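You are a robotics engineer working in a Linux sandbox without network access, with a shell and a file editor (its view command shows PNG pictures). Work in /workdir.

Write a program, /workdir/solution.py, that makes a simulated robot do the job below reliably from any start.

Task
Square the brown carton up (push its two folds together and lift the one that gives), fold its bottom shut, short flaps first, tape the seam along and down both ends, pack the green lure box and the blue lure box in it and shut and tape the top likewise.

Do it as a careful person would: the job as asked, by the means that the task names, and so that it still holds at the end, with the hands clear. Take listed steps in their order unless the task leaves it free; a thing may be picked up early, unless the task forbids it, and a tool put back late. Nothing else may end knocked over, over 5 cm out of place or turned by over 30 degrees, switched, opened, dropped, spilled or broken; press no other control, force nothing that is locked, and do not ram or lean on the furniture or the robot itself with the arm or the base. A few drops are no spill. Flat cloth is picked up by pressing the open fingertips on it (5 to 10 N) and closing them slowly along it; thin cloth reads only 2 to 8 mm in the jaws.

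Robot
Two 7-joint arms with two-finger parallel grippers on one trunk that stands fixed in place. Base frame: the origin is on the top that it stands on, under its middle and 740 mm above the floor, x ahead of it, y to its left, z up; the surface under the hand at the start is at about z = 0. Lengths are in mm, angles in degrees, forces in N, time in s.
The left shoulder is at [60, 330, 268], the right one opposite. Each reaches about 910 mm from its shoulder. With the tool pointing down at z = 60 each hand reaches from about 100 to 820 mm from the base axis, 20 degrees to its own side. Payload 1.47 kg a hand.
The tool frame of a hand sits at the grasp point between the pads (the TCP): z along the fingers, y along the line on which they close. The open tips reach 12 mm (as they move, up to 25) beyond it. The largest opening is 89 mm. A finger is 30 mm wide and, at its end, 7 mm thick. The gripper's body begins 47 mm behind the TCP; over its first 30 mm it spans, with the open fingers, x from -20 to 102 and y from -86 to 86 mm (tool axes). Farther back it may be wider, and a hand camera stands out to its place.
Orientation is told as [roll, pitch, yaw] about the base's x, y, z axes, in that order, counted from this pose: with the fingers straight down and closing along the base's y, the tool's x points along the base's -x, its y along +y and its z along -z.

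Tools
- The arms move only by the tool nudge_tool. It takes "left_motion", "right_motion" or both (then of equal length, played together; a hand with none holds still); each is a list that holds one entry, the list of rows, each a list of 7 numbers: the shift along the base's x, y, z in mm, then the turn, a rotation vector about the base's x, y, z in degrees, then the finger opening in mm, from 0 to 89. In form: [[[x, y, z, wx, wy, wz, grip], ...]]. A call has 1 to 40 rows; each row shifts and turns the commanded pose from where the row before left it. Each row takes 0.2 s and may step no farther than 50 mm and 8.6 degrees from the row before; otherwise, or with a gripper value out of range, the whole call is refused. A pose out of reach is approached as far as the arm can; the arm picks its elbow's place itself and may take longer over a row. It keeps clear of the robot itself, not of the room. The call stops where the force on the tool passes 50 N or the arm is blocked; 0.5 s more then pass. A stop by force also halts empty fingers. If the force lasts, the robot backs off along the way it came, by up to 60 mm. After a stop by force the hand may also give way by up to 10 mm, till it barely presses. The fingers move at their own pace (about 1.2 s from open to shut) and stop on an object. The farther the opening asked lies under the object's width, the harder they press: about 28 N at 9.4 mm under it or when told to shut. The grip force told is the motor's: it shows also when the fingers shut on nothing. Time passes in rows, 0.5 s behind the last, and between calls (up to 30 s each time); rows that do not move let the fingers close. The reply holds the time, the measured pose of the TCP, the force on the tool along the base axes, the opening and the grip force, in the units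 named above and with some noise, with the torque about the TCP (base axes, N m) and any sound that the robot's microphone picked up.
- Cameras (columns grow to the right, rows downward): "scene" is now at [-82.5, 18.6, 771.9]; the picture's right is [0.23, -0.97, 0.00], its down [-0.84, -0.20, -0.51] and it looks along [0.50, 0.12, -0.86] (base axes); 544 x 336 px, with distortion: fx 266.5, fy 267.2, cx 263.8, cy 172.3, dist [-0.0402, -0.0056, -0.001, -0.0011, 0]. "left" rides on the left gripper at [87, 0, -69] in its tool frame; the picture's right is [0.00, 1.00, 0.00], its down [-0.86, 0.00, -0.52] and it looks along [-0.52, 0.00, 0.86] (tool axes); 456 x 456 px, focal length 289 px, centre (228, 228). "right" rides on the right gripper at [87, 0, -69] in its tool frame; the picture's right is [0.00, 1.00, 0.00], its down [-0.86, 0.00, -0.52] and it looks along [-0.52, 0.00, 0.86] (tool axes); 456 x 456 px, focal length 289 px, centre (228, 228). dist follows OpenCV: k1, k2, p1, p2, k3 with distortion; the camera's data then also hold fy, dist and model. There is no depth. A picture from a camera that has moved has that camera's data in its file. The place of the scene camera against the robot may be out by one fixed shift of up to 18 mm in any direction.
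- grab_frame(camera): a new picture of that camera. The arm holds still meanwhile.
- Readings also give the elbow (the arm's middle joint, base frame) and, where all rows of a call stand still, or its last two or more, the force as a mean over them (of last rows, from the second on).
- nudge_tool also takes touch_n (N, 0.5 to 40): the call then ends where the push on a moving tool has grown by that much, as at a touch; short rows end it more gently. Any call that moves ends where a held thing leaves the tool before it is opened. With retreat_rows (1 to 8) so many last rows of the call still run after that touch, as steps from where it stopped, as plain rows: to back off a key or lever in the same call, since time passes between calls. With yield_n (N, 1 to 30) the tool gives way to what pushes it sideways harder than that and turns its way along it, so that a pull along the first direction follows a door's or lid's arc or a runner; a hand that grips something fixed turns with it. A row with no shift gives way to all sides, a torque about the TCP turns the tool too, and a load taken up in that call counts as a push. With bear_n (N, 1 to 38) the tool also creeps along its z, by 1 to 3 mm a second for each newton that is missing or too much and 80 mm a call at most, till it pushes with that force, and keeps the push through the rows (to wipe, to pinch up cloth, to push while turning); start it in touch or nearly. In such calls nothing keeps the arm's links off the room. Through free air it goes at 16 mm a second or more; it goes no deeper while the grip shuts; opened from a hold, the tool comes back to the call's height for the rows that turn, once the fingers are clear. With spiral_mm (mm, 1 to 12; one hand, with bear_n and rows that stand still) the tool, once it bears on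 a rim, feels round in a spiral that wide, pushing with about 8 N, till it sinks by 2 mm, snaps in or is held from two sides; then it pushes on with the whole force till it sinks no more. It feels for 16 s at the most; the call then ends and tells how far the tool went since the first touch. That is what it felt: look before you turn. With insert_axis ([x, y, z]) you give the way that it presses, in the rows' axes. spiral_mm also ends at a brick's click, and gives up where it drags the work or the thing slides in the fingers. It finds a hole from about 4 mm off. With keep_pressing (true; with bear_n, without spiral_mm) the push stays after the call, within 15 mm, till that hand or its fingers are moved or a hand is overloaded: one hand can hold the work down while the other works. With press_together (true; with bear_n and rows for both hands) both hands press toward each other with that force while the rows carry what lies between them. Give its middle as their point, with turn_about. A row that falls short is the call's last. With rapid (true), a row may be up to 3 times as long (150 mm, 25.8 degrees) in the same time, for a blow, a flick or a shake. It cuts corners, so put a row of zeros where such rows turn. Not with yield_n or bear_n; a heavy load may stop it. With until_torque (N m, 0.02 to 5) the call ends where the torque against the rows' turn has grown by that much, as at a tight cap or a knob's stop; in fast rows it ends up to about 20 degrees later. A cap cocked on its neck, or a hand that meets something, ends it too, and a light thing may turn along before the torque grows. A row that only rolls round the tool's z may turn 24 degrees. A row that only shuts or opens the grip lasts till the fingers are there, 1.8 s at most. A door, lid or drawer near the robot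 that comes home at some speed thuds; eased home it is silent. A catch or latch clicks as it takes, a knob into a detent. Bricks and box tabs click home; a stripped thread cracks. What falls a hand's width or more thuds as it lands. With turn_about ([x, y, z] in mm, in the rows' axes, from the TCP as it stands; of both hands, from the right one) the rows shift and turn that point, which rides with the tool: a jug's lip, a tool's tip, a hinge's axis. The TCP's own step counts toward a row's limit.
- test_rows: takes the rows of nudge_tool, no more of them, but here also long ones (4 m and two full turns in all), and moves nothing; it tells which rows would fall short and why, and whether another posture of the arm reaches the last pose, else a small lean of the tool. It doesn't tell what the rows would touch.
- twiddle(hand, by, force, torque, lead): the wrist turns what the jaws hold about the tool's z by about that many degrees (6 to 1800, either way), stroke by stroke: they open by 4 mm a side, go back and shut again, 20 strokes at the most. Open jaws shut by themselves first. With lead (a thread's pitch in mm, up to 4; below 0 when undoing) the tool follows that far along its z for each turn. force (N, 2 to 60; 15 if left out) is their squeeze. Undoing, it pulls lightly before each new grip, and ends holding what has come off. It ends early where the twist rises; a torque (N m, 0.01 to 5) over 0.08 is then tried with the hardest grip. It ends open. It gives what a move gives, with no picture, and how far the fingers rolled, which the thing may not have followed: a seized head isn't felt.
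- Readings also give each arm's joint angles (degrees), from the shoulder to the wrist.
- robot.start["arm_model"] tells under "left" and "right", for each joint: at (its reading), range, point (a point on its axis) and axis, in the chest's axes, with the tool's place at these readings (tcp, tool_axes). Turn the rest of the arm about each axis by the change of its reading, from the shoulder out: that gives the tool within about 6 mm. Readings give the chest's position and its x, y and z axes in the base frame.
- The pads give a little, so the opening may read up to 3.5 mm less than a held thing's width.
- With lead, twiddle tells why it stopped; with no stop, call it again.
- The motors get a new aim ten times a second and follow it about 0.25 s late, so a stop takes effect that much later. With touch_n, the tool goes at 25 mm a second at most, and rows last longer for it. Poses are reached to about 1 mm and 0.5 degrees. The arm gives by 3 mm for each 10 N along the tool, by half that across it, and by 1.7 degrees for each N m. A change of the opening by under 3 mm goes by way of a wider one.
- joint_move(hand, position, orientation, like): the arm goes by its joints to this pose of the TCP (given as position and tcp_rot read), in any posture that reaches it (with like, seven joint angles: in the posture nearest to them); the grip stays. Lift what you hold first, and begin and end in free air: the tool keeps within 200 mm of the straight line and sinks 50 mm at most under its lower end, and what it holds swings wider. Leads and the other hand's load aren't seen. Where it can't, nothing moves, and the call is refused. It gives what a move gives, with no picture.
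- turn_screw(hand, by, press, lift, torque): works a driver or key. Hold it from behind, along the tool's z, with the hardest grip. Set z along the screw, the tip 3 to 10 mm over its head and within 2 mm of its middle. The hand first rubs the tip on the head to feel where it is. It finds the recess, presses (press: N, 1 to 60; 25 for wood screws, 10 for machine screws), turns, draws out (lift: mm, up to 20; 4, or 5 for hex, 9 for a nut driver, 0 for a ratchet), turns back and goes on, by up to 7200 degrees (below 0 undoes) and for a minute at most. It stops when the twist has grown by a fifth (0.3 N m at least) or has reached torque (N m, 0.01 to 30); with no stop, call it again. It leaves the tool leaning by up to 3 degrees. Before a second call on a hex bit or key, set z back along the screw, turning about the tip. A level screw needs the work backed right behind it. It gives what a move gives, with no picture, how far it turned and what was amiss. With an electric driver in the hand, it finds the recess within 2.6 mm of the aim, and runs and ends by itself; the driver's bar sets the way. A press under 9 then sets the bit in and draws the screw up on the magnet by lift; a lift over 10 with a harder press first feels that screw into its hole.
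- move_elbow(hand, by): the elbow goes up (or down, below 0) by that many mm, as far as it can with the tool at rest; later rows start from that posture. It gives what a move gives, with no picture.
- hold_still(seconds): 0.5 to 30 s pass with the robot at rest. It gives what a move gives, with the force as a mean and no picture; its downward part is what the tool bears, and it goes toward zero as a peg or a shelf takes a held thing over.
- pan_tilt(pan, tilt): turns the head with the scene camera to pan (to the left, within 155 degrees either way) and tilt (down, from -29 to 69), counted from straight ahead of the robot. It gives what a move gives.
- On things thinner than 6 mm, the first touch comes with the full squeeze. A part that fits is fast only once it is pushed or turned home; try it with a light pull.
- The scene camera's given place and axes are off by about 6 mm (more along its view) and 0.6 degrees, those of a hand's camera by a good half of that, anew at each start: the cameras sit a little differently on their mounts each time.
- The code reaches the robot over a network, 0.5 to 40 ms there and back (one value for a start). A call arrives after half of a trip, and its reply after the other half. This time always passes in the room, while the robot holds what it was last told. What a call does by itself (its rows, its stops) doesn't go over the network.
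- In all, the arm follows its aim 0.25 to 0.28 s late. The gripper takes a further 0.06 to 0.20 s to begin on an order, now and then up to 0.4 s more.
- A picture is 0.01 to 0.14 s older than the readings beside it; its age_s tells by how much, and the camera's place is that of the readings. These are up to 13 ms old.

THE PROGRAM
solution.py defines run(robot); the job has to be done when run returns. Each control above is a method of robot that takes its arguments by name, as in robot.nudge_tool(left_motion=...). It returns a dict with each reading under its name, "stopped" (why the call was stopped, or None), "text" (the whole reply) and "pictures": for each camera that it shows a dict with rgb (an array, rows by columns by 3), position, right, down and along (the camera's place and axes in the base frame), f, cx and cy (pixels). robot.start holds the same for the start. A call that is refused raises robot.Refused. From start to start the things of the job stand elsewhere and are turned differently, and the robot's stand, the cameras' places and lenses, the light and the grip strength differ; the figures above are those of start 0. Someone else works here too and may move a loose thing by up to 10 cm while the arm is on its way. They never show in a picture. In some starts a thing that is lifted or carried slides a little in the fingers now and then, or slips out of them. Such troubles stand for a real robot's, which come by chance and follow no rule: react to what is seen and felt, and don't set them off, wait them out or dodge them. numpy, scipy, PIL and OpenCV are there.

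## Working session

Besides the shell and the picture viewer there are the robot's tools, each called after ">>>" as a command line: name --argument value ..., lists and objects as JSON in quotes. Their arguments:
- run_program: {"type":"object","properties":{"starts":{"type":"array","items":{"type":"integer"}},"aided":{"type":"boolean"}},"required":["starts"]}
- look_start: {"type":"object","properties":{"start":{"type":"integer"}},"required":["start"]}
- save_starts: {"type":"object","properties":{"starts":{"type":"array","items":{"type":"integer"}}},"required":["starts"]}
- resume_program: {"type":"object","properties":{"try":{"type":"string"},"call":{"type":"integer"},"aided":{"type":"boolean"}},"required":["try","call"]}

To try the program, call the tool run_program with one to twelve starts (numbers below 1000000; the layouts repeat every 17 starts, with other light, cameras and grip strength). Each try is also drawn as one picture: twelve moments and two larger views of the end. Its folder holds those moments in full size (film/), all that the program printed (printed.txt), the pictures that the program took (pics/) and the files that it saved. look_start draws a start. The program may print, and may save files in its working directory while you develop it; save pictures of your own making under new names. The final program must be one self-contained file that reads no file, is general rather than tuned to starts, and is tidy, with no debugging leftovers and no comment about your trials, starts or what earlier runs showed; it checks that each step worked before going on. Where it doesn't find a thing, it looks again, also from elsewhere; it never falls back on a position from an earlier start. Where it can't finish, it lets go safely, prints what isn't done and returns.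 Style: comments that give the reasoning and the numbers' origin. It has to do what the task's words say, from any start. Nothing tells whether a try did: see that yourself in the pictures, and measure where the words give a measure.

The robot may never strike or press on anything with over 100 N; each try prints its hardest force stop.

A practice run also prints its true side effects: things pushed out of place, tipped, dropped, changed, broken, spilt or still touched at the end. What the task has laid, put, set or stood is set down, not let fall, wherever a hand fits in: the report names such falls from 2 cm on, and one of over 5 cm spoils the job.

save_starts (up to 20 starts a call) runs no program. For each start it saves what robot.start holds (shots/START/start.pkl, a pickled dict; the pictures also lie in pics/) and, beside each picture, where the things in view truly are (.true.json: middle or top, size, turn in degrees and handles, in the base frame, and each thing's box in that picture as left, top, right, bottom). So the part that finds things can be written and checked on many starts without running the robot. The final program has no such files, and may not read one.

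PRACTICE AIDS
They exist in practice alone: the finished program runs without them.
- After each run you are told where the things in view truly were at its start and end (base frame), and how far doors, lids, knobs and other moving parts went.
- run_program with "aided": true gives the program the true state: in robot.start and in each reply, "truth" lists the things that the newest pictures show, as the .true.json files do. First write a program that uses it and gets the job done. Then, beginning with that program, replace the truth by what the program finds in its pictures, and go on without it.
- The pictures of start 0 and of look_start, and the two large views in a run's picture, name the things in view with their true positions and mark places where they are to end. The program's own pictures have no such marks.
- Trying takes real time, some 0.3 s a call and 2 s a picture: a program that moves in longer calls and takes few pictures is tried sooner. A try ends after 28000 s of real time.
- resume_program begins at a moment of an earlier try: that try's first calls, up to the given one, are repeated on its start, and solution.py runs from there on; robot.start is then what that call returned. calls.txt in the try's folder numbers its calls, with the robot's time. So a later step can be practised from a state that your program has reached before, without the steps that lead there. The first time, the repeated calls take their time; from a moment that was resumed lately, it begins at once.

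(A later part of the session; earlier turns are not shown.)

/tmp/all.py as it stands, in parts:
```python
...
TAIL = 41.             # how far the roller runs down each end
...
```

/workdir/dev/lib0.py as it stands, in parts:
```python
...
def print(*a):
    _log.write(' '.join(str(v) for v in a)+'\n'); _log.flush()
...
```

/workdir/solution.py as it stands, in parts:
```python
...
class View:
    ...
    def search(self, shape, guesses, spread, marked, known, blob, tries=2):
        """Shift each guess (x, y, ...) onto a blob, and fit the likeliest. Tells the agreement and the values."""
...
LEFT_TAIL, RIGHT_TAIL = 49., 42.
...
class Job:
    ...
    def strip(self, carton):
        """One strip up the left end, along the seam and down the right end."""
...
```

View /workdir/v/a.png

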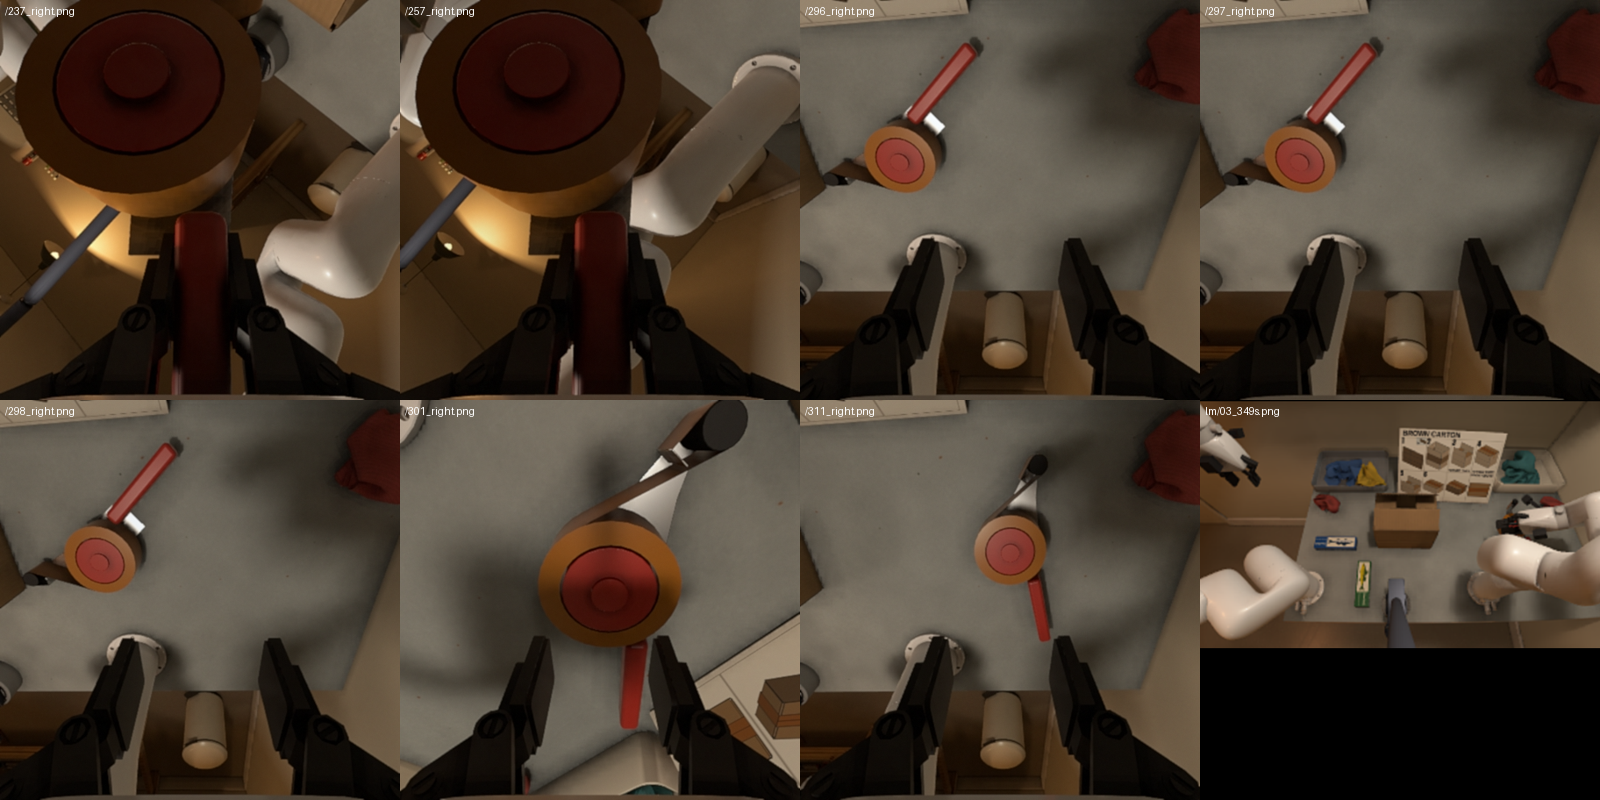

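```bash
cd /workdir; python3 - <<'EOF'
import glob,re
for b in range(105,116):
    ds=sorted(glob.glob(f'runs/{b}_*'))
    if not ds: continue
    t=re.search(r'LEFT_TAIL, RIGHT_TAIL = .*|^TAIL = .*',open(ds[0]+'/solution.py').read(),re.M)
    print('==',b,len(ds),t and t[0][:40])
    for d in ds:
        P=[l for l in open(d+'/printed.txt') if l.startswith('Could not')]
        C=[l.split() for l in open(d+'/calls.txt')]
        C=[(float(c[1]),c[3]) for c in C if len(c)>3]
        H=[i for i,c in enumerate(C) if c[1]=='hold_still' and c[0]-C[i-1][0]<3]
        for p,i in zip(P,H):
            if 'tape the' in p:
                j=max(k for k in range(i) if C[k][1]!='nudge_tool')
                print(' ',d[5:],len(P),len(H),f'{i-1-j} nudges after {C[j][1]}, t={C[i][0]:.0f}',p[10:95].strip())
EOF
```

```text
== 105 12 LEFT_TAIL, RIGHT_TAIL = 46., 36.
  105_start168 1 1 0 nudges after joint_move, t=704 tape the top: stopped (right hand): the held thing left the tool; the commanded pose
  105_start172 1 1 1 nudges after grab_frame, t=324 tape the bottom: stopped in row 9 (right hand): the held thing left the tool; the com
  105_start175 1 1 1 nudges after grab_frame, t=687 tape the top: what the right hand held has slipped out.
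Traceback (most recent call last):
  File "<stdin>", line 5, in <module>
FileNotFoundError: [Errno 2] No such file or directory: 'runs/106_start172/solution.py'
```

```bash
cd /workdir; cmp solution.py final_115.py && echo "solution = final_115"; python3 - <<'EOF'
import glob,re,os
for b in range(96,117):
    ds=[d for d in sorted(glob.glob(f'runs/{b:03d}_*')) if all(os.path.exists(f'{d}/{f}') for f in('solution.py','printed.txt','calls.txt'))]
    if not ds: continue
    t=re.search(r'LEFT_TAIL, RIGHT_TAIL = .*|^TAIL = .*',open(ds[0]+'/solution.py').read(),re.M)
    print('==',b,len(ds),t and t[0][:40])
    for d in ds:
        P=[l for l in open(d+'/printed.txt') if l.startswith('Could not')]
        C=[l.split() for l in open(d+'/calls.txt')]
        C=[(float(c[1]),c[3]) for c in C if len(c)>3]
        H=[i for i,c in enumerate(C) if c[1]=='hold_still' and c[0]-C[i-1][0]<3]
        for p,i in zip(P,H):
            if 'tape the' in p:
                j=max(k for k in range(i) if C[k][1]!='nudge_tool')
                print(' ',d[5:],len(P),len(H),f'{i-1-j} nudges after {C[j][1]}, t={C[i][0]:.0f}',p[10:95].strip())
EOF
```

```text
solution = final_115
== 96 12 LEFT_TAIL, RIGHT_TAIL = 46., 36.
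== 99 1 None
== 100 4 LEFT_TAIL, RIGHT_TAIL = 46., 36.
== 101 12 LEFT_TAIL, RIGHT_TAIL = 46., 36.
== 102 1 LEFT_TAIL, RIGHT_TAIL = 46., 36.
== 103 1 LEFT_TAIL, RIGHT_TAIL = 46., 36.
== 104 12 LEFT_TAIL, RIGHT_TAIL = 46., 36.
  104_start157 3 3 0 nudges after grab_frame, t=413 tape the bottom: what the right hand held has slipped out.
  104_start159 2 2 0 nudges after grab_frame, t=300 tape the bottom: stopped in row 7 (right hand): the held thing left the tool; the com
== 105 12 LEFT_TAIL, RIGHT_TAIL = 46., 36.
  105_start168 1 1 0 nudges after joint_move, t=704 tape the top: stopped (right hand): the held thing left the tool; the commanded pose
  105_start172 1 1 1 nudges after grab_frame, t=324 tape the bottom: stopped in row 9 (right hand): the held thing left the tool; the com
  105_start175 1 1 1 nudges after grab_frame, t=687 tape the top: what the right hand held has slipped out.
== 107 12 LEFT_TAIL, RIGHT_TAIL = 46., 36.
== 108 6 LEFT_TAIL, RIGHT_TAIL = 46., 36.
== 109 12 LEFT_TAIL, RIGHT_TAIL = 46., 36.
  109_start180 2 2 1 nudges after grab_frame, t=670 tape the top: stopped in row 10 (right hand): the held thing left the tool; the comma
== 110 12 LEFT_TAIL, RIGHT_TAIL = 46., 36.
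  110_start191 2 2 34 nudges after grab_frame, t=409 tape the bottom: stopped in row 11 (right hand): the held thing left the tool; the co
== 111 1 LEFT_TAIL, RIGHT_TAIL = 46., 36.
== 112 12 LEFT_TAIL, RIGHT_TAIL = 46., 36.
== 113 12 LEFT_TAIL, RIGHT_TAIL = 49., 42.
== 114 12 LEFT_TAIL, RIGHT_TAIL = 49., 42.
  114_start227 2 2 31 nudges after grab_frame, t=427 tape the bottom: stopped in row 7 (right hand): the force on the tool passed its limi
  114_start230 3 3 1 nudges after grab_frame, t=341 tape the bottom: stopped in row 8 (right hand): the held thing left the tool; the com
  114_start230 3 3 1 nudges after joint_move, t=814 tape the top: stopped in row 6 (right hand): the force on the tool passed its limit a
== 115 12 LEFT_TAIL, RIGHT_TAIL = 49., 42.
  115_start240 2 2 0 nudges after grab_frame, t=706 tape the top: the tape gun has slid in the fingers.
  115_start241 3 3 30 nudges after grab_frame, t=475 tape the bottom: stopped in row 11 (right hand): the held thing left the tool; the co
  115_start242 2 2 31 nudges after grab_frame, t=425 tape the bottom: stopped in row 12 (right hand): the held thing left the tool; the co
```

```bash
cd /workdir; ls runs/115_start242/pics | grep png | awk -F_ '$1>=200 && $1<=320' | tr '\n' ' '; python3 -c "
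from PIL import Image, ImageDraw
import glob
n=lambda f:int(f.split('/')[-1][:3])
g=['runs/114_start227/pics/'+k+'_right.png' for k in('266','269','341')]
r=sorted(glob.glob('runs/115_start242/pics/*_right.png'))
k=next(i for i in range(1,len(r)) if n(r[i])>200 and 30<n(r[i])-n(r[i-1])<50)
g+=r[k:k+4]+[sorted(glob.glob('runs/115_start241/pics/*_right.png'))[-1]]
im=Image.new('RGB',(1600,800))
for j,f in enumerate(g[:8]):
    a=Image.open(f).convert('RGB').point(lambda v:min(255,v*1.5)); a.thumbnail((400,400)); ImageDraw.Draw(a).text((5,5),f[5:]); im.paste(a,(j%4*400,j//4*400))
im.save('v/a.png')"
```

```text
218_right.png 258_right.png 259_right.png 260_right.png 263_right.png 273_right.png 274_scene.png 275_scene.png 276_scene.png 277_scene.png 278_scene.png 279_scene.png 310_scene.png 311_scene.png 312_scene.png 313_scene.png 314_scene.png 315_scene.png 316_scene.png 317_scene.png 320_left.png 
```

View /workdir/v/a.png

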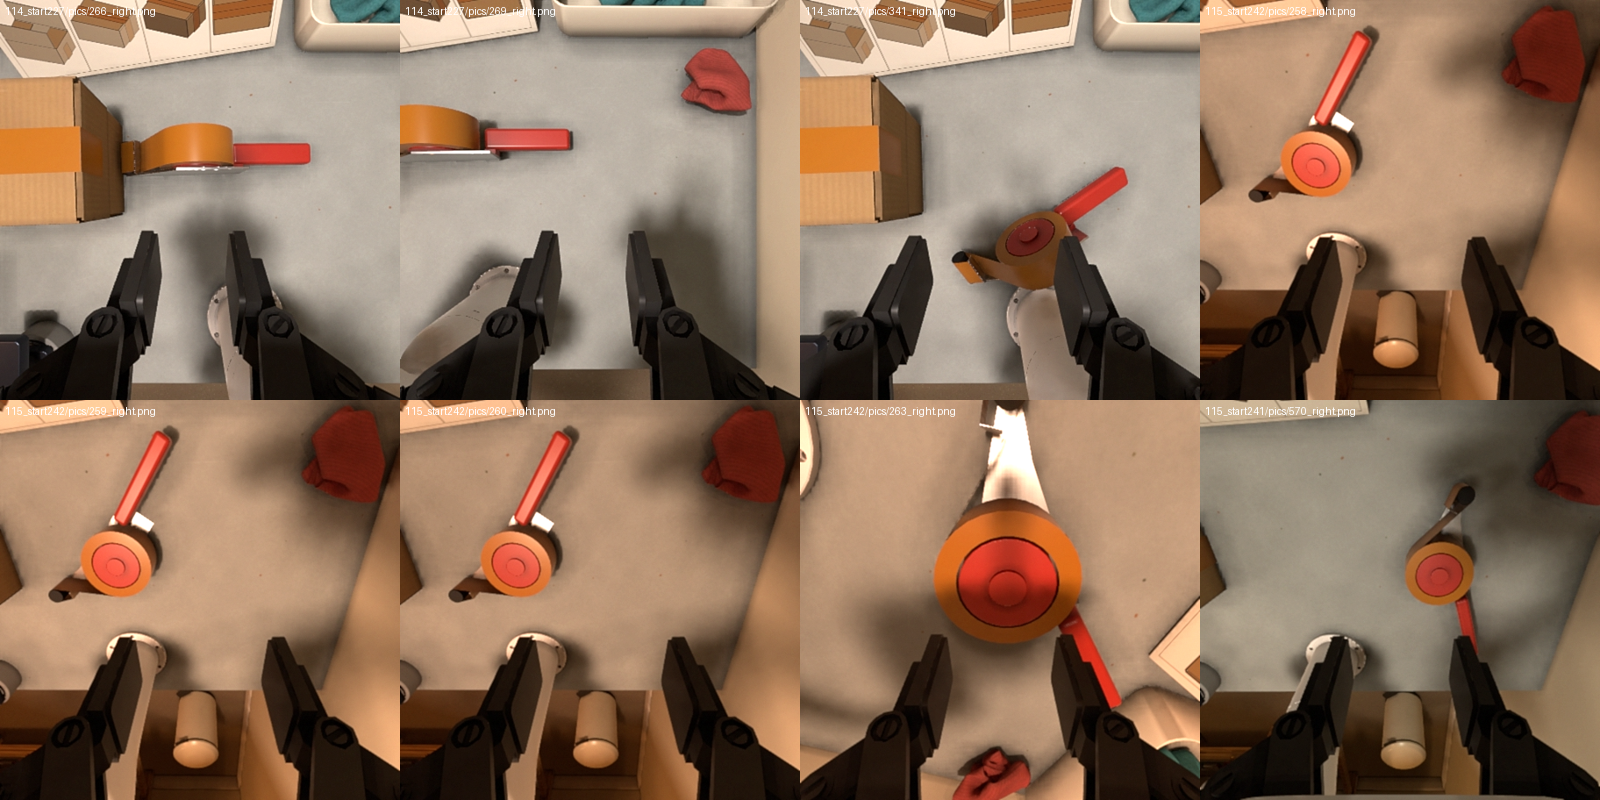

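>>> run_program --starts '[246,247,248,249,250,251,252,253,254,255,256,257]'

```text
start 246: the program ran to its end; ended at 848 s after 487 calls; force stops 0; side effects: none; picture: runs/116_start246/film.png
truly, at the start (base frame, mm): green lure box middle [312.0, 116.0, 16.0], turned -176.0 degrees; brown carton inside top [133.0, -132.0, 79.0], turned -69.0 degrees; blue lure box middle [295.0, 238.0, 16.0], turned -19.0 degrees; brown carton back top flap middle [297.0, -230.0, 11.0], turned to 0.0 degrees (shut 90.0, open 0.0); carton leaflet middle [617.0, -185.0, 133.0], turned -91.0 degrees; brown carton front top flap middle [244.0, -90.0, 2.0], turned to 0.0 degrees (shut 90.0, open 0.0); brown carton left top flap middle [228.0, -58.0, 8.0], turned to 0.0 degrees (shut 90.0, open 0.0); brown carton back wall middle [220.0, -259.0, 11.0], turned to 178.0 degrees (shut 90.0, open 0.0); brown carton left wall middle [155.0, -86.0, 8.0], turned to 2.0 degrees (shut 90.0, open 0.0); red sock middle [437.0, 363.0, 22.0]; yellow wiping cloth middle [581.0, 176.0, 22.0]; brown carton back bottom flap middle [144.0, -288.0, 11.0], turned to 0.0 degrees (shut 90.0, open 0.0); brown carton front bottom flap middle [91.0, -147.0, 2.0], turned to 0.0 degrees (shut 90.0, open 0.0); brown carton left bottom flap middle [83.0, -113.0, 8.0], turned to 0.0 degrees (shut 90.0, open 0.0); washing basket middle [622.0, 264.0, 25.0], turned -90.0 degrees; blue wiping cloth middle [623.0, 319.0, 21.0]
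truly, at the end (base frame, mm): brown carton middle [379.0, -33.0, 45.0], turned -89.0 degrees; green lure box middle [303.0, -29.0, 23.0], turned -59.0 degrees; blue lure box middle [301.0, -37.0, 55.0], turned -58.0 degrees; red tape gun middle [176.0, -488.0, 29.0], turned -9.0 degrees; red sock middle [437.0, 363.0, 22.0]; red sock middle [421.0, -670.0, 24.0]; teal t-shirt middle [626.0, -579.0, 39.0]; shirt basket middle [622.0, -576.0, 35.0], turned -90.0 degrees; brown carton right wall middle [303.0, -146.0, 45.0], turned to 89.5 degrees (shut 90.0, open 0.0)
truly, parts that move: brown carton back top flap turns from 90 (shut) to 0 (open) degrees: 0 at the start, 0 to 90.3 on the way, 90 at the end; brown carton front top flap turns from 90 (shut) to 0 (open) degrees: 0 at the start, -1.8 to 90.3 on the way, 90 at the end; brown carton left top flap turns from 90 (shut) to 0 (open) degrees: 0 at the start, 0 to 95.3 on the way, 89.7 at the end; brown carton back wall turns from 90 (shut) to 0 (open) degrees: 178 at the start, 48.8 to 178 on the way, 90.5 at the end; brown carton left wall turns from 90 (shut) to 0 (open) degrees: 2 at the start, 2 to 131.2 on the way, 89.5 at the end; brown carton back bottom flap turns from 90 (shut) to 0 (open) degrees: 0 at the start, -1.1 to 90.3 on the way, 90 at the end; brown carton front bottom flap turns from 90 (shut) to 0 (open) degrees: 0 at the start, 0 to 90.3 on the way, 90 at the end; brown carton left bottom flap turns from 90 (shut) to 0 (open) degrees: 0 at the start, -6 to 146.7 on the way, 89.7 at the end
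Could not pack the blue lure box: the fingers landed on something beside the blue lure box.
The carton is packed and taped.

start 247: the program ran to its end; ended at 810 s after 460 calls; force stops 0; side effects: none; picture: runs/116_start247/film.png
truly, at the start (base frame, mm): green lure box middle [262.0, 151.0, 16.0], turned 1.0 degrees; brown carton inside top [112.0, -154.0, 79.0], turned -100.0 degrees; blue lure box middle [255.0, 330.0, 16.0], turned -124.0 degrees; carton leaflet middle [574.0, -167.0, 133.0], turned -93.0 degrees; red sock middle [437.0, 363.0, 22.0]; brown carton left top flap middle [231.0, -140.0, 8.0], turned to 0.0 degrees (shut 90.0, open 0.0); yellow wiping cloth middle [581.0, 176.0, 22.0]; brown carton front top flap middle [228.0, -175.0, 2.0], turned to 0.0 degrees (shut 90.0, open 0.0); washing basket middle [622.0, 264.0, 25.0], turned -90.0 degrees; blue wiping cloth middle [623.0, 319.0, 21.0]; brown carton back top flap middle [202.0, -323.0, 11.0], turned to 0.0 degrees (shut 90.0, open 0.0); brown carton left wall middle [154.0, -126.0, 8.0], turned to 2.0 degrees (shut 90.0, open 0.0); brown carton back wall middle [122.0, -308.0, 11.0], turned to 178.0 degrees (shut 90.0, open 0.0)
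truly, at the end (base frame, mm): brown carton middle [383.0, -31.0, 45.0], turned -90.0 degrees; green lure box middle [311.0, -32.0, 23.0], turned 120.0 degrees; blue lure box middle [308.0, -28.0, 55.0], turned -60.0 degrees; red tape gun middle [194.0, -514.0, 29.0], turned -5.0 degrees; red sock middle [437.0, 363.0, 22.0]; red sock middle [421.0, -670.0, 24.0]; teal t-shirt middle [626.0, -579.0, 39.0]; shirt basket middle [622.0, -576.0, 35.0], turned -90.0 degrees; brown carton right wall middle [307.0, -145.0, 45.0], turned to 88.6 degrees (shut 90.0, open 0.0)
truly, parts that move: brown carton left top flap turns from 90 (shut) to 0 (open) degrees: 0 at the start, 0 to 94.5 on the way, 89.7 at the end; brown carton front top flap turns from 90 (shut) to 0 (open) degrees: 0 at the start, -2.8 to 90.3 on the way, 90 at the end; brown carton back top flap turns from 90 (shut) to 0 (open) degrees: 0 at the start, -0.2 to 90.3 on the way, 90 at the end; brown carton left wall turns from 90 (shut) to 0 (open) degrees: 2 at the start, 2 to 131 on the way, 88.6 at the end; brown carton back wall turns from 90 (shut) to 0 (open) degrees: 178 at the start, 49 to 178 on the way, 91.4 at the end; brown carton left bottom flap turns from 90 (shut) to 0 (open) degrees: 0 at the start, -6.1 to 147.6 on the way, 89.7 at the end; brown carton front bottom flap turns from 90 (shut) to 0 (open) degrees: 0 at the start, 0 to 90.3 on the way, 90 at the end; brown carton back bottom flap turns from 90 (shut) to 0 (open) degrees: 0 at the start, -1.3 to 90.3 on the way, 90 at the end
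The carton is packed and taped.

start 248: the program ran to its end; ended at 818 s after 466 calls; force stops 0; side effects: none; picture: runs/116_start248/film.png
truly, at the start (base frame, mm): green lure box middle [239.0, 184.0, 16.0], turned 12.0 degrees; brown carton inside top [93.0, -15.0, 79.0], turned -86.0 degrees; blue lure box middle [215.0, 334.0, 16.0], turned 152.0 degrees; carton leaflet middle [584.0, -113.0, 133.0], turned -91.0 degrees; teal t-shirt middle [626.0, -530.0, 39.0]; shirt basket middle [622.0, -526.0, 35.0], turned -90.0 degrees; red sock middle [420.0, -620.0, 24.0]; red tape gun middle [187.0, -471.0, 29.0], turned 7.0 degrees; brown carton back top flap middle [221.0, -156.0, 11.0], turned to 0.0 degrees (shut 90.0, open 0.0)
truly, at the end (base frame, mm): brown carton middle [379.0, -32.0, 45.0], turned -89.0 degrees; green lure box middle [303.0, -28.0, 23.0], turned -59.0 degrees; blue lure box middle [303.0, -41.0, 55.0], turned 120.0 degrees; red sock middle [437.0, 413.0, 22.0]; red tape gun middle [190.0, -473.0, 29.0], turned 6.0 degrees; red sock middle [420.0, -620.0, 24.0]; teal t-shirt middle [626.0, -530.0, 39.0]; shirt basket middle [622.0, -526.0, 35.0], turned -90.0 degrees; brown carton right wall middle [304.0, -145.0, 45.0], turned to 89.7 degrees (shut 90.0, open 0.0)
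truly, parts that move: brown carton back top flap turns from 90 (shut) to 0 (open) degrees: 0 at the start, 0 to 90.3 on the way, 90 at the end; brown carton back wall turns from 90 (shut) to 0 (open) degrees: 178 at the start, 49.4 to 178 on the way, 90.3 at the end; brown carton front top flap turns from 90 (shut) to 0 (open) degrees: 0 at the start, -2.7 to 90.3 on the way, 90 at the end; brown carton left top flap turns from 90 (shut) to 0 (open) degrees: 0 at the start, 0 to 95 on the way, 89.7 at the end; brown carton right top flap turns from 90 (shut) to 0 (open) degrees: -0 at the start, -0 to 92.7 on the way, 89.7 at the end; brown carton left wall turns from 90 (shut) to 0 (open) degrees: 2 at the start, 2 to 130.6 on the way, 89.7 at the end; brown carton right wall turns from 90 (shut) to 0 (open) degrees: 2 at the start, 2 to 130.6 on the way, 89.7 at the end; brown carton back bottom flap turns from 90 (shut) to 0 (open) degrees: 0 at the start, -1.2 to 90.3 on the way, 90 at the end
The carton is packed and taped.

start 249: the program ran to its end; ended at 776 s after 428 calls; force stops 0; side effects: none; picture: runs/116_start249/film.png
truly, at the start (base frame, mm): green lure box middle [227.0, 159.0, 16.0], turned 157.0 degrees; brown carton inside top [112.0, -88.0, 79.0], turned -114.0 degrees; blue lure box middle [273.0, 327.0, 16.0], turned 38.0 degrees; carton leaflet middle [565.0, -162.0, 133.0], turned -87.0 degrees; red sock middle [437.0, 363.0, 22.0]; brown carton left top flap middle [231.0, -103.0, 8.0], turned to 0.0 degrees (shut 90.0, open 0.0); brown carton front top flap middle [220.0, -136.0, 2.0], turned to 0.0 degrees (shut 90.0, open 0.0); yellow wiping cloth middle [581.0, 176.0, 22.0]; brown carton left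 wall middle [160.0, -71.0, 8.0], turned to 2.0 degrees (shut 90.0, open 0.0); blue wiping cloth middle [624.0, 318.0, 21.0]; washing basket middle [622.0, 264.0, 25.0], turned -90.0 degrees; brown carton left bottom flap middle [90.0, -40.0, 8.0], turned to 0.0 degrees (shut 90.0, open 0.0); brown carton back top flap middle [159.0, -273.0, 11.0], turned to 0.0 degrees (shut 90.0, open 0.0); brown carton front bottom flap middle [72.0, -70.0, 2.0], turned to 0.0 degrees (shut 90.0, open 0.0)
truly, at the end (base frame, mm): brown carton middle [377.0, -31.0, 45.0], turned -90.0 degrees; blue lure box middle [301.0, -30.0, 55.0], turned 120.0 degrees; red tape gun middle [279.0, -485.0, 29.0], turned 10.0 degrees; red sock middle [437.0, 363.0, 22.0]; red sock middle [420.0, -670.0, 24.0]; teal t-shirt middle [626.0, -580.0, 39.0]; shirt basket middle [622.0, -576.0, 35.0], turned -90.0 degrees
truly, parts that move: brown carton left top flap turns from 90 (shut) to 0 (open) degrees: 0 at the start, 0 to 95.3 on the way, 89.7 at the end; brown carton front top flap turns from 90 (shut) to 0 (open) degrees: 0 at the start, -2 to 90.3 on the way, 90 at the end; brown carton left wall turns from 90 (shut) to 0 (open) degrees: 2 at the start, 2 to 131.3 on the way, 89.5 at the end; brown carton left bottom flap turns from 90 (shut) to 0 (open) degrees: 0 at the start, -6.1 to 145 on the way, 89.7 at the end; brown carton back top flap turns from 90 (shut) to 0 (open) degrees: 0 at the start, 0 to 90.3 on the way, 90 at the end; brown carton front bottom flap turns from 90 (shut) to 0 (open) degrees: 0 at the start, 0 to 90.3 on the way, 90 at the end; brown carton right top flap turns from 90 (shut) to 0 (open) degrees: -0 at the start, -0 to 93.1 on the way, 89.7 at the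 end; brown carton back bottom flap turns from 90 (shut) to 0 (open) degrees: 0 at the start, -1.3 to 90.3 on the way, 90 at the end
The carton is packed and taped.

start 250: the program ran to its end; ended at 804 s after 446 calls; force stops 0; side effects: none; picture: runs/116_start250/film.png
truly, at the start (base frame, mm): green lure box middle [311.0, 236.0, 16.0], turned -118.0 degrees; brown carton inside top [129.0, -136.0, 79.0], turned -67.0 degrees; blue lure box middle [183.0, 260.0, 16.0], turned 107.0 degrees; carton leaflet middle [584.0, -159.0, 133.0], turned -89.0 degrees; teal t-shirt middle [626.0, -580.0, 39.0]; shirt basket middle [622.0, -576.0, 35.0], turned -90.0 degrees; brown carton back top flap middle [297.0, -226.0, 11.0], turned to 0.0 degrees (shut 90.0, open 0.0); red sock middle [437.0, 363.0, 22.0]; yellow wiping cloth middle [581.0, 176.0, 22.0]; brown carton back wall middle [222.0, -259.0, 11.0], turned to 178.0 degrees (shut 90.0, open 0.0); red sock middle [420.0, -670.0, 24.0]; brown carton left top flap middle [220.0, -58.0, 8.0], turned to 0.0 degrees (shut 90.0, open 0.0); washing basket middle [622.0, 264.0, 25.0], turned -90.0 degrees; brown carton front top flap middle [237.0, -89.0, 2.0], turned to 0.0 degrees (shut 90.0, open 0.0); red tape gun middle [177.0, -525.0, 29.0], turned 1.0 degrees; blue wiping cloth middle [624.0, 318.0, 21.0]
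truly, at the end (base frame, mm): brown carton middle [381.0, -31.0, 45.0], turned -90.0 degrees; green lure box middle [307.0, -38.0, 23.0], turned 121.0 degrees; brown carton inside top [304.0, -31.0, 8.0], turned -90.0 degrees; red tape gun middle [180.0, -522.0, 29.0], turned 0.0 degrees; red sock middle [437.0, 363.0, 22.0]; red sock middle [420.0, -670.0, 24.0]; teal t-shirt middle [626.0, -580.0, 39.0]; shirt basket middle [622.0, -576.0, 35.0], turned -90.0 degrees
truly, parts that move: brown carton back top flap turns from 90 (shut) to 0 (open) degrees: 0 at the start, 0 to 90.3 on the way, 90 at the end; brown carton back wall turns from 90 (shut) to 0 (open) degrees: 178 at the start, 49.4 to 178 on the way, 90.4 at the end; brown carton left top flap turns from 90 (shut) to 0 (open) degrees: 0 at the start, 0 to 95.7 on the way, 89.7 at the end; brown carton front top flap turns from 90 (shut) to 0 (open) degrees: 0 at the start, -2.3 to 90.3 on the way, 90 at the end; brown carton back bottom flap turns from 90 (shut) to 0 (open) degrees: 0 at the start, -1.3 to 90.3 on the way, 90 at the end; brown carton left wall turns from 90 (shut) to 0 (open) degrees: 2 at the start, 2 to 130.6 on the way, 89.6 at the end; brown carton front bottom flap turns from 90 (shut) to 0 (open) degrees: 0 at the start, 0 to 90.3 on the way, 90 at the end; brown carton left bottom flap turns from 90 (shut) to 0 (open) degrees: 0 at the start, -6 to 146.9 on the way, 89.7 at the end
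The carton is packed and taped.

start 251: the program ran to its end; ended at 797 s after 441 calls; force stops 0; side effects: none; picture: runs/116_start251/film.png
truly, at the start (base frame, mm): green lure box middle [299.0, 163.0, 16.0], turned 111.0 degrees; brown carton inside top [121.0, -77.0, 79.0], turned -73.0 degrees; blue lure box middle [111.0, 149.0, 16.0], turned -171.0 degrees; carton leaflet middle [583.0, -216.0, 133.0], turned -82.0 degrees; brown carton back top flap middle [279.0, -184.0, 11.0], turned to 0.0 degrees (shut 90.0, open 0.0); red sock middle [437.0, 313.0, 22.0]; brown carton front top flap middle [234.0, -41.0, 2.0], turned to 0.0 degrees (shut 90.0, open 0.0); brown carton left top flap middle [220.0, -9.0, 8.0], turned to 0.0 degrees (shut 90.0, open 0.0); yellow wiping cloth middle [581.0, 126.0, 22.0]; brown carton back wall middle [202.0, -209.0, 11.0], turned to 178.0 degrees (shut 90.0, open 0.0); blue wiping cloth middle [624.0, 268.0, 21.0]; washing basket middle [622.0, 214.0, 25.0], turned -90.0 degrees; brown carton left wall middle [146.0, -32.0, 8.0], turned to 2.0 degrees (shut 90.0, open 0.0); brown carton back bottom flap middle [124.0, -233.0, 11.0], turned to 0.0 degrees (shut 90.0, open 0.0)
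truly, at the end (base frame, mm): brown carton middle [378.0, -28.0, 45.0], turned -90.0 degrees; green lure box middle [300.0, -18.0, 23.0], turned 120.0 degrees; brown carton inside top [302.0, -28.0, 8.0], turned -90.0 degrees; blue lure box middle [303.0, -22.0, 55.0], turned 120.0 degrees; red tape gun middle [202.0, -561.0, 29.0], turned 32.0 degrees; red sock middle [437.0, 313.0, 22.0]; red sock middle [420.0, -720.0, 24.0]; carton leaflet middle [583.0, -216.0, 133.0], turned -82.0 degrees; teal t-shirt middle [626.0, -630.0, 39.0]
truly, parts that move: brown carton back top flap turns from 90 (shut) to 0 (open) degrees: 0 at the start, -0.1 to 90.3 on the way, 90 at the end; brown carton front top flap turns from 90 (shut) to 0 (open) degrees: 0 at the start, -1.9 to 90.3 on the way, 90 at the end; brown carton left top flap turns from 90 (shut) to 0 (open) degrees: 0 at the start, 0 to 96 on the way, 89.7 at the end; brown carton back wall turns from 90 (shut) to 0 (open) degrees: 178 at the start, 50.9 to 178 on the way, 90.3 at the end; brown carton left wall turns from 90 (shut) to 0 (open) degrees: 2 at the start, 2 to 129.1 on the way, 89.7 at the end; brown carton back bottom flap turns from 90 (shut) to 0 (open) degrees: 0 at the start, 0 to 90.3 on the way, 90 at the end; brown carton right top flap turns from 90 (shut) to 0 (open) degrees: -0 at the start, -0 to 93.6 on the way, 89.7 at the end; brown carton right wall turns from 90 (shut) to 0 (open) degrees: 2 at the start, 2 to 129.1 on the way, 89.7 at the end
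The carton is packed and taped.

start 252: the program ran to its end; ended at 855 s after 475 calls; force stops 0; side effects: none; picture: runs/116_start252/film.png
truly, at the start (base frame, mm): green lure box middle [220.0, 101.0, 16.0], turned -159.0 degrees; brown carton inside top [92.0, -118.0, 79.0], turned -103.0 degrees; blue lure box middle [291.0, 314.0, 16.0], turned -31.0 degrees; carton leaflet middle [589.0, -160.0, 133.0], turned -94.0 degrees; red sock middle [437.0, 363.0, 22.0]; yellow wiping cloth middle [581.0, 176.0, 22.0]; blue wiping cloth middle [624.0, 318.0, 21.0]; washing basket middle [622.0, 264.0, 25.0], turned -90.0 degrees; brown carton left top flap middle [211.0, -110.0, 8.0], turned to 0.0 degrees (shut 90.0, open 0.0); brown carton front top flap middle [207.0, -145.0, 2.0], turned to 0.0 degrees (shut 90.0, open 0.0); brown carton back top flap middle [174.0, -291.0, 11.0], turned to 0.0 degrees (shut 90.0, open 0.0); brown carton left wall middle [136.0, -92.0, 8.0], turned to 2.0 degrees (shut 90.0, open 0.0); brown carton back wall middle [95.0, -273.0, 11.0], turned to 178.0 degrees (shut 90.0, open 0.0)
truly, at the end (base frame, mm): brown carton middle [378.0, -29.0, 45.0], turned -89.0 degrees; blue lure box middle [302.0, -36.0, 55.0], turned -59.0 degrees; red tape gun middle [198.0, -487.0, 29.0], turned -13.0 degrees; red sock middle [437.0, 363.0, 22.0]; red sock middle [420.0, -670.0, 24.0]; teal t-shirt middle [626.0, -580.0, 39.0]; shirt basket middle [622.0, -576.0, 35.0], turned -90.0 degrees
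truly, parts that move: brown carton left top flap turns from 90 (shut) to 0 (open) degrees: 0 at the start, 0 to 95.3 on the way, 89.7 at the end; brown carton front top flap turns from 90 (shut) to 0 (open) degrees: 0 at the start, -1.7 to 90.3 on the way, 90 at the end; brown carton back top flap turns from 90 (shut) to 0 (open) degrees: 0 at the start, 0 to 90.3 on the way, 90 at the end; brown carton left wall turns from 90 (shut) to 0 (open) degrees: 2 at the start, 2 to 131.2 on the way, 89.5 at the end; brown carton back wall turns from 90 (shut) to 0 (open) degrees: 178 at the start, 48.8 to 178 on the way, 90.5 at the end; brown carton left bottom flap turns from 90 (shut) to 0 (open) degrees: 0 at the start, -6 to 146 on the way, 89.7 at the end; brown carton front bottom flap turns from 90 (shut) to 0 (open) degrees: 0 at the start, 0 to 90.3 on the way, 90 at the end; brown carton back bottom flap turns from 90 (shut) to 0 (open) degrees: 0 at the start, -1.3 to 90.3 on the way, 90 at the end
The carton is packed and taped.

start 253: the program ran to its end; ended at 876 s after 507 calls; force stops 0; side effects: none; picture: runs/116_start253/film.png
truly, at the start (base frame, mm): green lure box middle [254.0, 130.0, 16.0], turned 178.0 degrees; brown carton inside top [122.0, -149.0, 79.0], turned -98.0 degrees; blue lure box middle [240.0, 268.0, 16.0], turned 136.0 degrees; carton leaflet middle [610.0, -163.0, 133.0], turned -94.0 degrees; brown carton front top flap middle [239.0, -167.0, 2.0], turned to 0.0 degrees (shut 90.0, open 0.0); brown carton left top flap middle [240.0, -131.0, 8.0], turned to 0.0 degrees (shut 90.0, open 0.0); brown carton back top flap middle [217.0, -315.0, 11.0], turned to 0.0 degrees (shut 90.0, open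 0.0); yellow wiping cloth middle [581.0, 176.0, 22.0]; red sock middle [437.0, 363.0, 22.0]; brown carton left wall middle [164.0, -120.0, 8.0], turned to 2.0 degrees (shut 90.0, open 0.0); brown carton back wall middle [136.0, -303.0, 11.0], turned to 178.0 degrees (shut 90.0, open 0.0); washing basket middle [622.0, 264.0, 25.0], turned -90.0 degrees; blue wiping cloth middle [623.0, 319.0, 21.0]; brown carton left bottom flap middle [87.0, -109.0, 8.0], turned to 0.0 degrees (shut 90.0, open 0.0); brown carton front bottom flap middle [78.0, -143.0, 2.0], turned to 0.0 degrees (shut 90.0, open 0.0); red tape gun middle [189.0, -530.0, 29.0], turned 20.0 degrees
truly, at the end (base frame, mm): brown carton middle [378.0, -24.0, 45.0], turned -89.0 degrees; green lure box middle [302.0, -31.0, 23.0], turned -58.0 degrees; blue lure box middle [299.0, -15.0, 55.0], turned 122.0 degrees; red tape gun middle [193.0, -531.0, 29.0], turned 19.0 degrees; red sock middle [437.0, 363.0, 22.0]; red sock middle [421.0, -670.0, 24.0]; teal t-shirt middle [626.0, -579.0, 39.0]; shirt basket middle [622.0, -576.0, 35.0], turned -90.0 degrees
truly, parts that move: brown carton front top flap turns from 90 (shut) to 0 (open) degrees: 0 at the start, -1.2 to 90.3 on the way, 89.9 at the end; brown carton left top flap turns from 90 (shut) to 0 (open) degrees: 0 at the start, 0 to 95.5 on the way, 89.8 at the end; brown carton back top flap turns from 90 (shut) to 0 (open) degrees: 0 at the start, -0.1 to 90.3 on the way, 90.1 at the end; brown carton left wall turns from 90 (shut) to 0 (open) degrees: 2 at the start, 2 to 130.9 on the way, 89.7 at the end; brown carton back wall turns from 90 (shut) to 0 (open) degrees: 178 at the start, 49.1 to 178 on the way, 90.3 at the end;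 brown carton left bottom flap turns from 90 (shut) to 0 (open) degrees: 0 at the start, -6 to 148.1 on the way, 89.7 at the end; brown carton front bottom flap turns from 90 (shut) to 0 (open) degrees: 0 at the start, 0 to 90.3 on the way, 90 at the end; brown carton back bottom flap turns from 90 (shut) to 0 (open) degrees: 0 at the start, -1.3 to 90.3 on the way, 90 at the end
Could not tape the bottom: stopped in row 7 (right hand): the held thing left the tool; the commanded pose is now the measured one.
Could not pack the blue lure box: stopped in row 7 (left hand): the held thing left the tool; the commanded pose is now the measured one.
The carton is packed and taped.

start 254: the program ran to its end; ended at 833 s after 460 calls; force stops 0; side effects: none; picture: runs/116_start254/film.png
truly, at the start (base frame, mm): green lure box middle [129.0, 113.0, 16.0], turned -36.0 degrees; brown carton inside top [117.0, -91.0, 79.0], turned -107.0 degrees; blue lure box middle [299.0, 316.0, 16.0], turned -98.0 degrees; red sock middle [437.0, 363.0, 22.0]; carton leaflet middle [556.0, -166.0, 133.0], turned -92.0 degrees; yellow wiping cloth middle [581.0, 176.0, 22.0]; brown carton left top flap middle [237.0, -92.0, 8.0], turned to 0.0 degrees (shut 90.0, open 0.0); blue wiping cloth middle [624.0, 318.0, 21.0]; brown carton front top flap middle [230.0, -126.0, 2.0], turned to 0.0 degrees (shut 90.0, open 0.0); washing basket middle [622.0, 264.0, 25.0], turned -90.0 degrees; brown carton left wall middle [163.0, -69.0, 8.0], turned to 2.0 degrees (shut 90.0, open 0.0); brown carton back top flap middle [186.0, -270.0, 11.0], turned to 0.0 degrees (shut 90.0, open 0.0); brown carton left bottom flap middle [89.0, -46.0, 8.0], turned to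 0.0 degrees (shut 90.0, open 0.0); brown carton back wall middle [108.0, -245.0, 11.0], turned to 178.0 degrees (shut 90.0, open 0.0); brown carton front bottom flap middle [75.0, -78.0, 2.0], turned to 0.0 degrees (shut 90.0, open 0.0)
truly, at the end (base frame, mm): brown carton middle [379.0, -33.0, 45.0], turned -89.0 degrees; green lure box middle [303.0, -31.0, 23.0], turned -58.0 degrees; blue lure box middle [301.0, -33.0, 55.0], turned -58.0 degrees; red tape gun middle [189.0, -512.0, 29.0], turned 10.0 degrees; red sock middle [437.0, 363.0, 22.0]; red sock middle [420.0, -670.0, 24.0]; teal t-shirt middle [626.0, -580.0, 39.0]; shirt basket middle [622.0, -576.0, 35.0], turned -90.0 degrees; brown carton right wall middle [305.0, -147.0, 45.0], turned to 89.5 degrees (shut 90.0, open 0.0)
truly, parts that move: brown carton left top flap turns from 90 (shut) to 0 (open) degrees: 0 at the start, 0 to 96.1 on the way, 89.7 at the end; brown carton front top flap turns from 90 (shut) to 0 (open) degrees: 0 at the start, -1.3 to 90.3 on the way, 90 at the end; brown carton left wall turns from 90 (shut) to 0 (open) degrees: 2 at the start, 2 to 130.3 on the way, 89.5 at the end; brown carton back top flap turns from 90 (shut) to 0 (open) degrees: 0 at the start, 0 to 90.3 on the way, 90 at the end; brown carton left bottom flap turns from 90 (shut) to 0 (open) degrees: 0 at the start, -6 to 148.9 on the way, 89.7 at the end; brown carton back wall turns from 90 (shut) to 0 (open) degrees: 178 at the start, 49.7 to 178 on the way, 90.5 at the end; brown carton front bottom flap turns from 90 (shut) to 0 (open) degrees: 0 at the start, 0 to 90.3 on the way, 90 at the end; brown carton right top flap turns from 90 (shut) to 0 (open) degrees: -0 at the start, -0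 to 93.9 on the way, 89.7 at the end
The carton is packed and taped.

start 255: the program ran to its end; ended at 825 s after 471 calls; force stops 0; side effects: none; picture: runs/116_start255/film.png
truly, at the start (base frame, mm): green lure box middle [296.0, 145.0, 16.0], turned 12.0 degrees; brown carton inside top [203.0, -73.0, 79.0], turned -3.0 degrees; blue lure box middle [223.0, 287.0, 16.0], turned 149.0 degrees; carton leaflet middle [585.0, -163.0, 133.0], turned -86.0 degrees; brown carton right bottom flap middle [385.0, -123.0, 4.0], turned to -0.0 degrees (shut 90.0, open 0.0); brown carton back bottom flap middle [350.0, -125.0, 11.0], turned to 0.0 degrees (shut 90.0, open 0.0); red tape gun middle [189.0, -512.0, 29.0], turned 12.0 degrees; teal t-shirt middle [626.0, -580.0, 39.0]; brown carton back wall middle [354.0, -43.0, 11.0], turned to 178.0 degrees (shut 90.0, open 0.0); shirt basket middle [622.0, -576.0, 35.0], turned -90.0 degrees; brown carton front bottom flap middle [200.0, -117.0, 2.0], turned to 0.0 degrees (shut 90.0, open 0.0); red sock middle [420.0, -670.0, 24.0]; red sock middle [437.0, 363.0, 22.0]; brown carton left bottom flap middle [165.0, -111.0, 8.0], turned to 0.0 degrees (shut 90.0, open 0.0); brown carton back top flap middle [358.0, 38.0, 11.0], turned to 0.0 degrees (shut 90.0, open 0.0)
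truly, at the end (base frame, mm): brown carton middle [382.0, -32.0, 45.0], turned -90.0 degrees; green lure box middle [301.0, -33.0, 23.0], turned -59.0 degrees; blue lure box middle [304.0, -21.0, 55.0], turned 120.0 degrees; red tape gun middle [190.0, -508.0, 29.0], turned 12.0 degrees; red sock middle [437.0, 363.0, 22.0]; red sock middle [420.0, -670.0, 24.0]; teal t-shirt middle [626.0, -580.0, 39.0]; shirt basket middle [622.0, -576.0, 35.0], turned -90.0 degrees
truly, parts that move: brown carton right bottom flap turns from 90 (shut) to 0 (open) degrees: -0 at the start, -0.8 to 148 on the way, 89.7 at the end; brown carton back bottom flap turns from 90 (shut) to 0 (open) degrees: 0 at the start, 0 to 90.3 on the way, 90 at the end; brown carton back wall turns from 90 (shut) to 0 (open) degrees: 178 at the start, 49.3 to 178 on the way, 90.8 at the end; brown carton front bottom flap turns from 90 (shut) to 0 (open) degrees: 0 at the start, 0 to 90.3 on the way, 90 at the end; brown carton left bottom flap turns from 90 (shut) to 0 (open) degrees: 0 at the start, -6 to 148.1 on the way, 89.7 at the end; brown carton back top flap turns from 90 (shut) to 0 (open) degrees: 0 at the start, -0.6 to 90.3 on the way, 90 at the end; brown carton left wall turns from 90 (shut) to 0 (open) degrees: 2 at the start, 2 to 130.7 on the way, 89.2 at the end; brown carton left top flap turns from 90 (shut) to 0 (open) degrees: 0 at the start, -0.1 to 95.9 on the way, 89.7 at the end
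The carton is packed and taped.

start 256: the program ran to its end; ended at 797 s after 450 calls; force stops 0; side effects: none; picture: runs/116_start256/film.png
truly, at the start (base frame, mm): green lure box middle [79.0, 181.0, 16.0], turned 120.0 degrees; brown carton inside top [190.0, -74.0, 79.0], turned -63.0 degrees; blue lure box middle [270.0, 210.0, 16.0], turned -160.0 degrees; carton leaflet middle [569.0, -143.0, 133.0], turned -90.0 degrees; red sock middle [437.0, 363.0, 22.0]; brown carton right top flap middle [377.0, -186.0, 4.0], turned to -0.0 degrees (shut 90.0, open 0.0); teal t-shirt middle [626.0, -580.0, 39.0]; yellow wiping cloth middle [581.0, 176.0, 22.0]; blue wiping cloth middle [624.0, 318.0, 21.0]; shirt basket middle [622.0, -576.0, 35.0], turned -90.0 degrees; washing basket middle [622.0, 264.0, 25.0], turned -90.0 degrees; brown carton back top flap middle [364.0, -153.0, 11.0], turned to 0.0 degrees (shut 90.0, open 0.0); brown carton back wall middle [292.0, -190.0, 11.0], turned to 178.0 degrees (shut 90.0, open 0.0); brown carton back bottom flap middle [220.0, -227.0, 11.0], turned to 0.0 degrees (shut 90.0, open 0.0); red tape gun middle [214.0, -524.0, 29.0], turned 13.0 degrees; brown carton left top flap middle [276.0, 10.0, 8.0], turned to 0.0 degrees (shut 90.0, open 0.0)
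truly, at the end (base frame, mm): brown carton middle [380.0, -31.0, 45.0], turned -89.0 degrees; blue lure box middle [304.0, -26.0, 55.0], turned -58.0 degrees; red tape gun middle [219.0, -522.0, 29.0], turned 11.0 degrees; red sock middle [437.0, 363.0, 22.0]; red sock middle [420.0, -670.0, 24.0]; teal t-shirt middle [626.0, -580.0, 39.0]; shirt basket middle [622.0, -576.0, 35.0], turned -90.0 degrees
truly, parts that move: brown carton right top flap turns from 90 (shut) to 0 (open) degrees: -0 at the start, -0 to 92.9 on the way, 89.7 at the end; brown carton back top flap turns from 90 (shut) to 0 (open) degrees: 0 at the start, 0 to 90.3 on the way, 90 at the end; brown carton back wall turns from 90 (shut) to 0 (open) degrees: 178 at the start, 49.2 to 178 on the way, 90.4 at the end; brown carton back bottom flap turns from 90 (shut) to 0 (open) degrees: 0 at the start, -1.3 to 90.3 on the way, 90 at the end; brown carton left top flap turns from 90 (shut) to 0 (open) degrees: 0 at the start, 0 to 94.9 on the way, 89.7 at the end; brown carton front top flap turns from 90 (shut) to 0 (open) degrees: 0 at the start, -1.8 to 90.3 on the way, 90 at the end; brown carton front bottom flap turns from 90 (shut) to 0 (open) degrees: 0 at the start, 0 to 90.3 on the way, 90 at the end; brown carton left wall turns from 90 (shut) to 0 (open) degrees: 2 at the start, 2 to 130.8 on the way, 89.6 at the end
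The carton is packed and taped.

start 257: the program ran to its end; ended at 804 s after 461 calls; force stops 0; side effects: none; picture: runs/116_start257/film.png
truly, at the start (base frame, mm): green lure box middle [273.0, 93.0, 16.0], turned -157.0 degrees; brown carton inside top [87.0, -77.0, 79.0], turned -90.0 degrees; blue lure box middle [276.0, 251.0, 16.0], turned -31.0 degrees; carton leaflet middle [620.0, -151.0, 133.0], turned -90.0 degrees; red sock middle [437.0, 363.0, 22.0]; yellow wiping cloth middle [581.0, 176.0, 22.0]; washing basket middle [622.0, 264.0, 25.0], turned -90.0 degrees; blue wiping cloth middle [623.0, 319.0, 21.0]; brown carton front top flap middle [206.0, -77.0, 2.0], turned to 0.0 degrees (shut 90.0, open 0.0); brown carton left top flap middle [202.0, -42.0, 8.0], turned to 0.0 degrees (shut 90.0, open 0.0); brown carton back top flap middle [206.0, -227.0, 11.0], turned to 0.0 degrees (shut 90.0, open 0.0); brown carton left wall middle [125.0, -42.0, 8.0], turned to 2.0 degrees (shut 90.0, open 0.0); brown carton back wall middle [125.0, -227.0, 11.0], turned to 178.0 degrees (shut 90.0, open 0.0)
truly, at the end (base frame, mm): brown carton middle [382.0, -26.0, 45.0], turned -90.0 degrees; green lure box middle [305.0, -30.0, 23.0], turned -60.0 degrees; blue lure box middle [304.0, -17.0, 55.0], turned -60.0 degrees; red tape gun middle [180.0, -488.0, 29.0], turned 10.0 degrees; red sock middle [437.0, 363.0, 22.0]; red sock middle [421.0, -670.0, 24.0]; teal t-shirt middle [626.0, -579.0, 39.0]; shirt basket middle [622.0, -576.0, 35.0], turned -90.0 degrees
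truly, parts that move: brown carton front top flap turns from 90 (shut) to 0 (open) degrees: 0 at the start, -1.8 to 90.3 on the way, 90 at the end; brown carton left top flap turns from 90 (shut) to 0 (open) degrees: 0 at the start, 0 to 95.2 on the way, 89.7 at the end; brown carton back top flap turns from 90 (shut) to 0 (open) degrees: 0 at the start, 0 to 90.3 on the way, 90 at the end; brown carton left wall turns from 90 (shut) to 0 (open) degrees: 2 at the start, 2 to 129.7 on the way, 88.7 at the end; brown carton back wall turns from 90 (shut) to 0 (open) degrees: 178 at the start, 50.3 to 178 on the way, 91.3 at the end; brown carton right top flap turns from 90 (shut) to 0 (open) degrees: -0 at the start, -0 to 92.6 on the way, 89.7 at the end; brown carton left bottom flap turns from 90 (shut) to 0 (open) degrees: 0 at the start, -6.1 to 148 on the way, 89.7 at the end; brown carton front bottom flap turns from 90 (shut) to 0 (open) degrees: 0 at the start, 0 to 90.3 on the way, 90 at the end
The carton is packed and taped.
```

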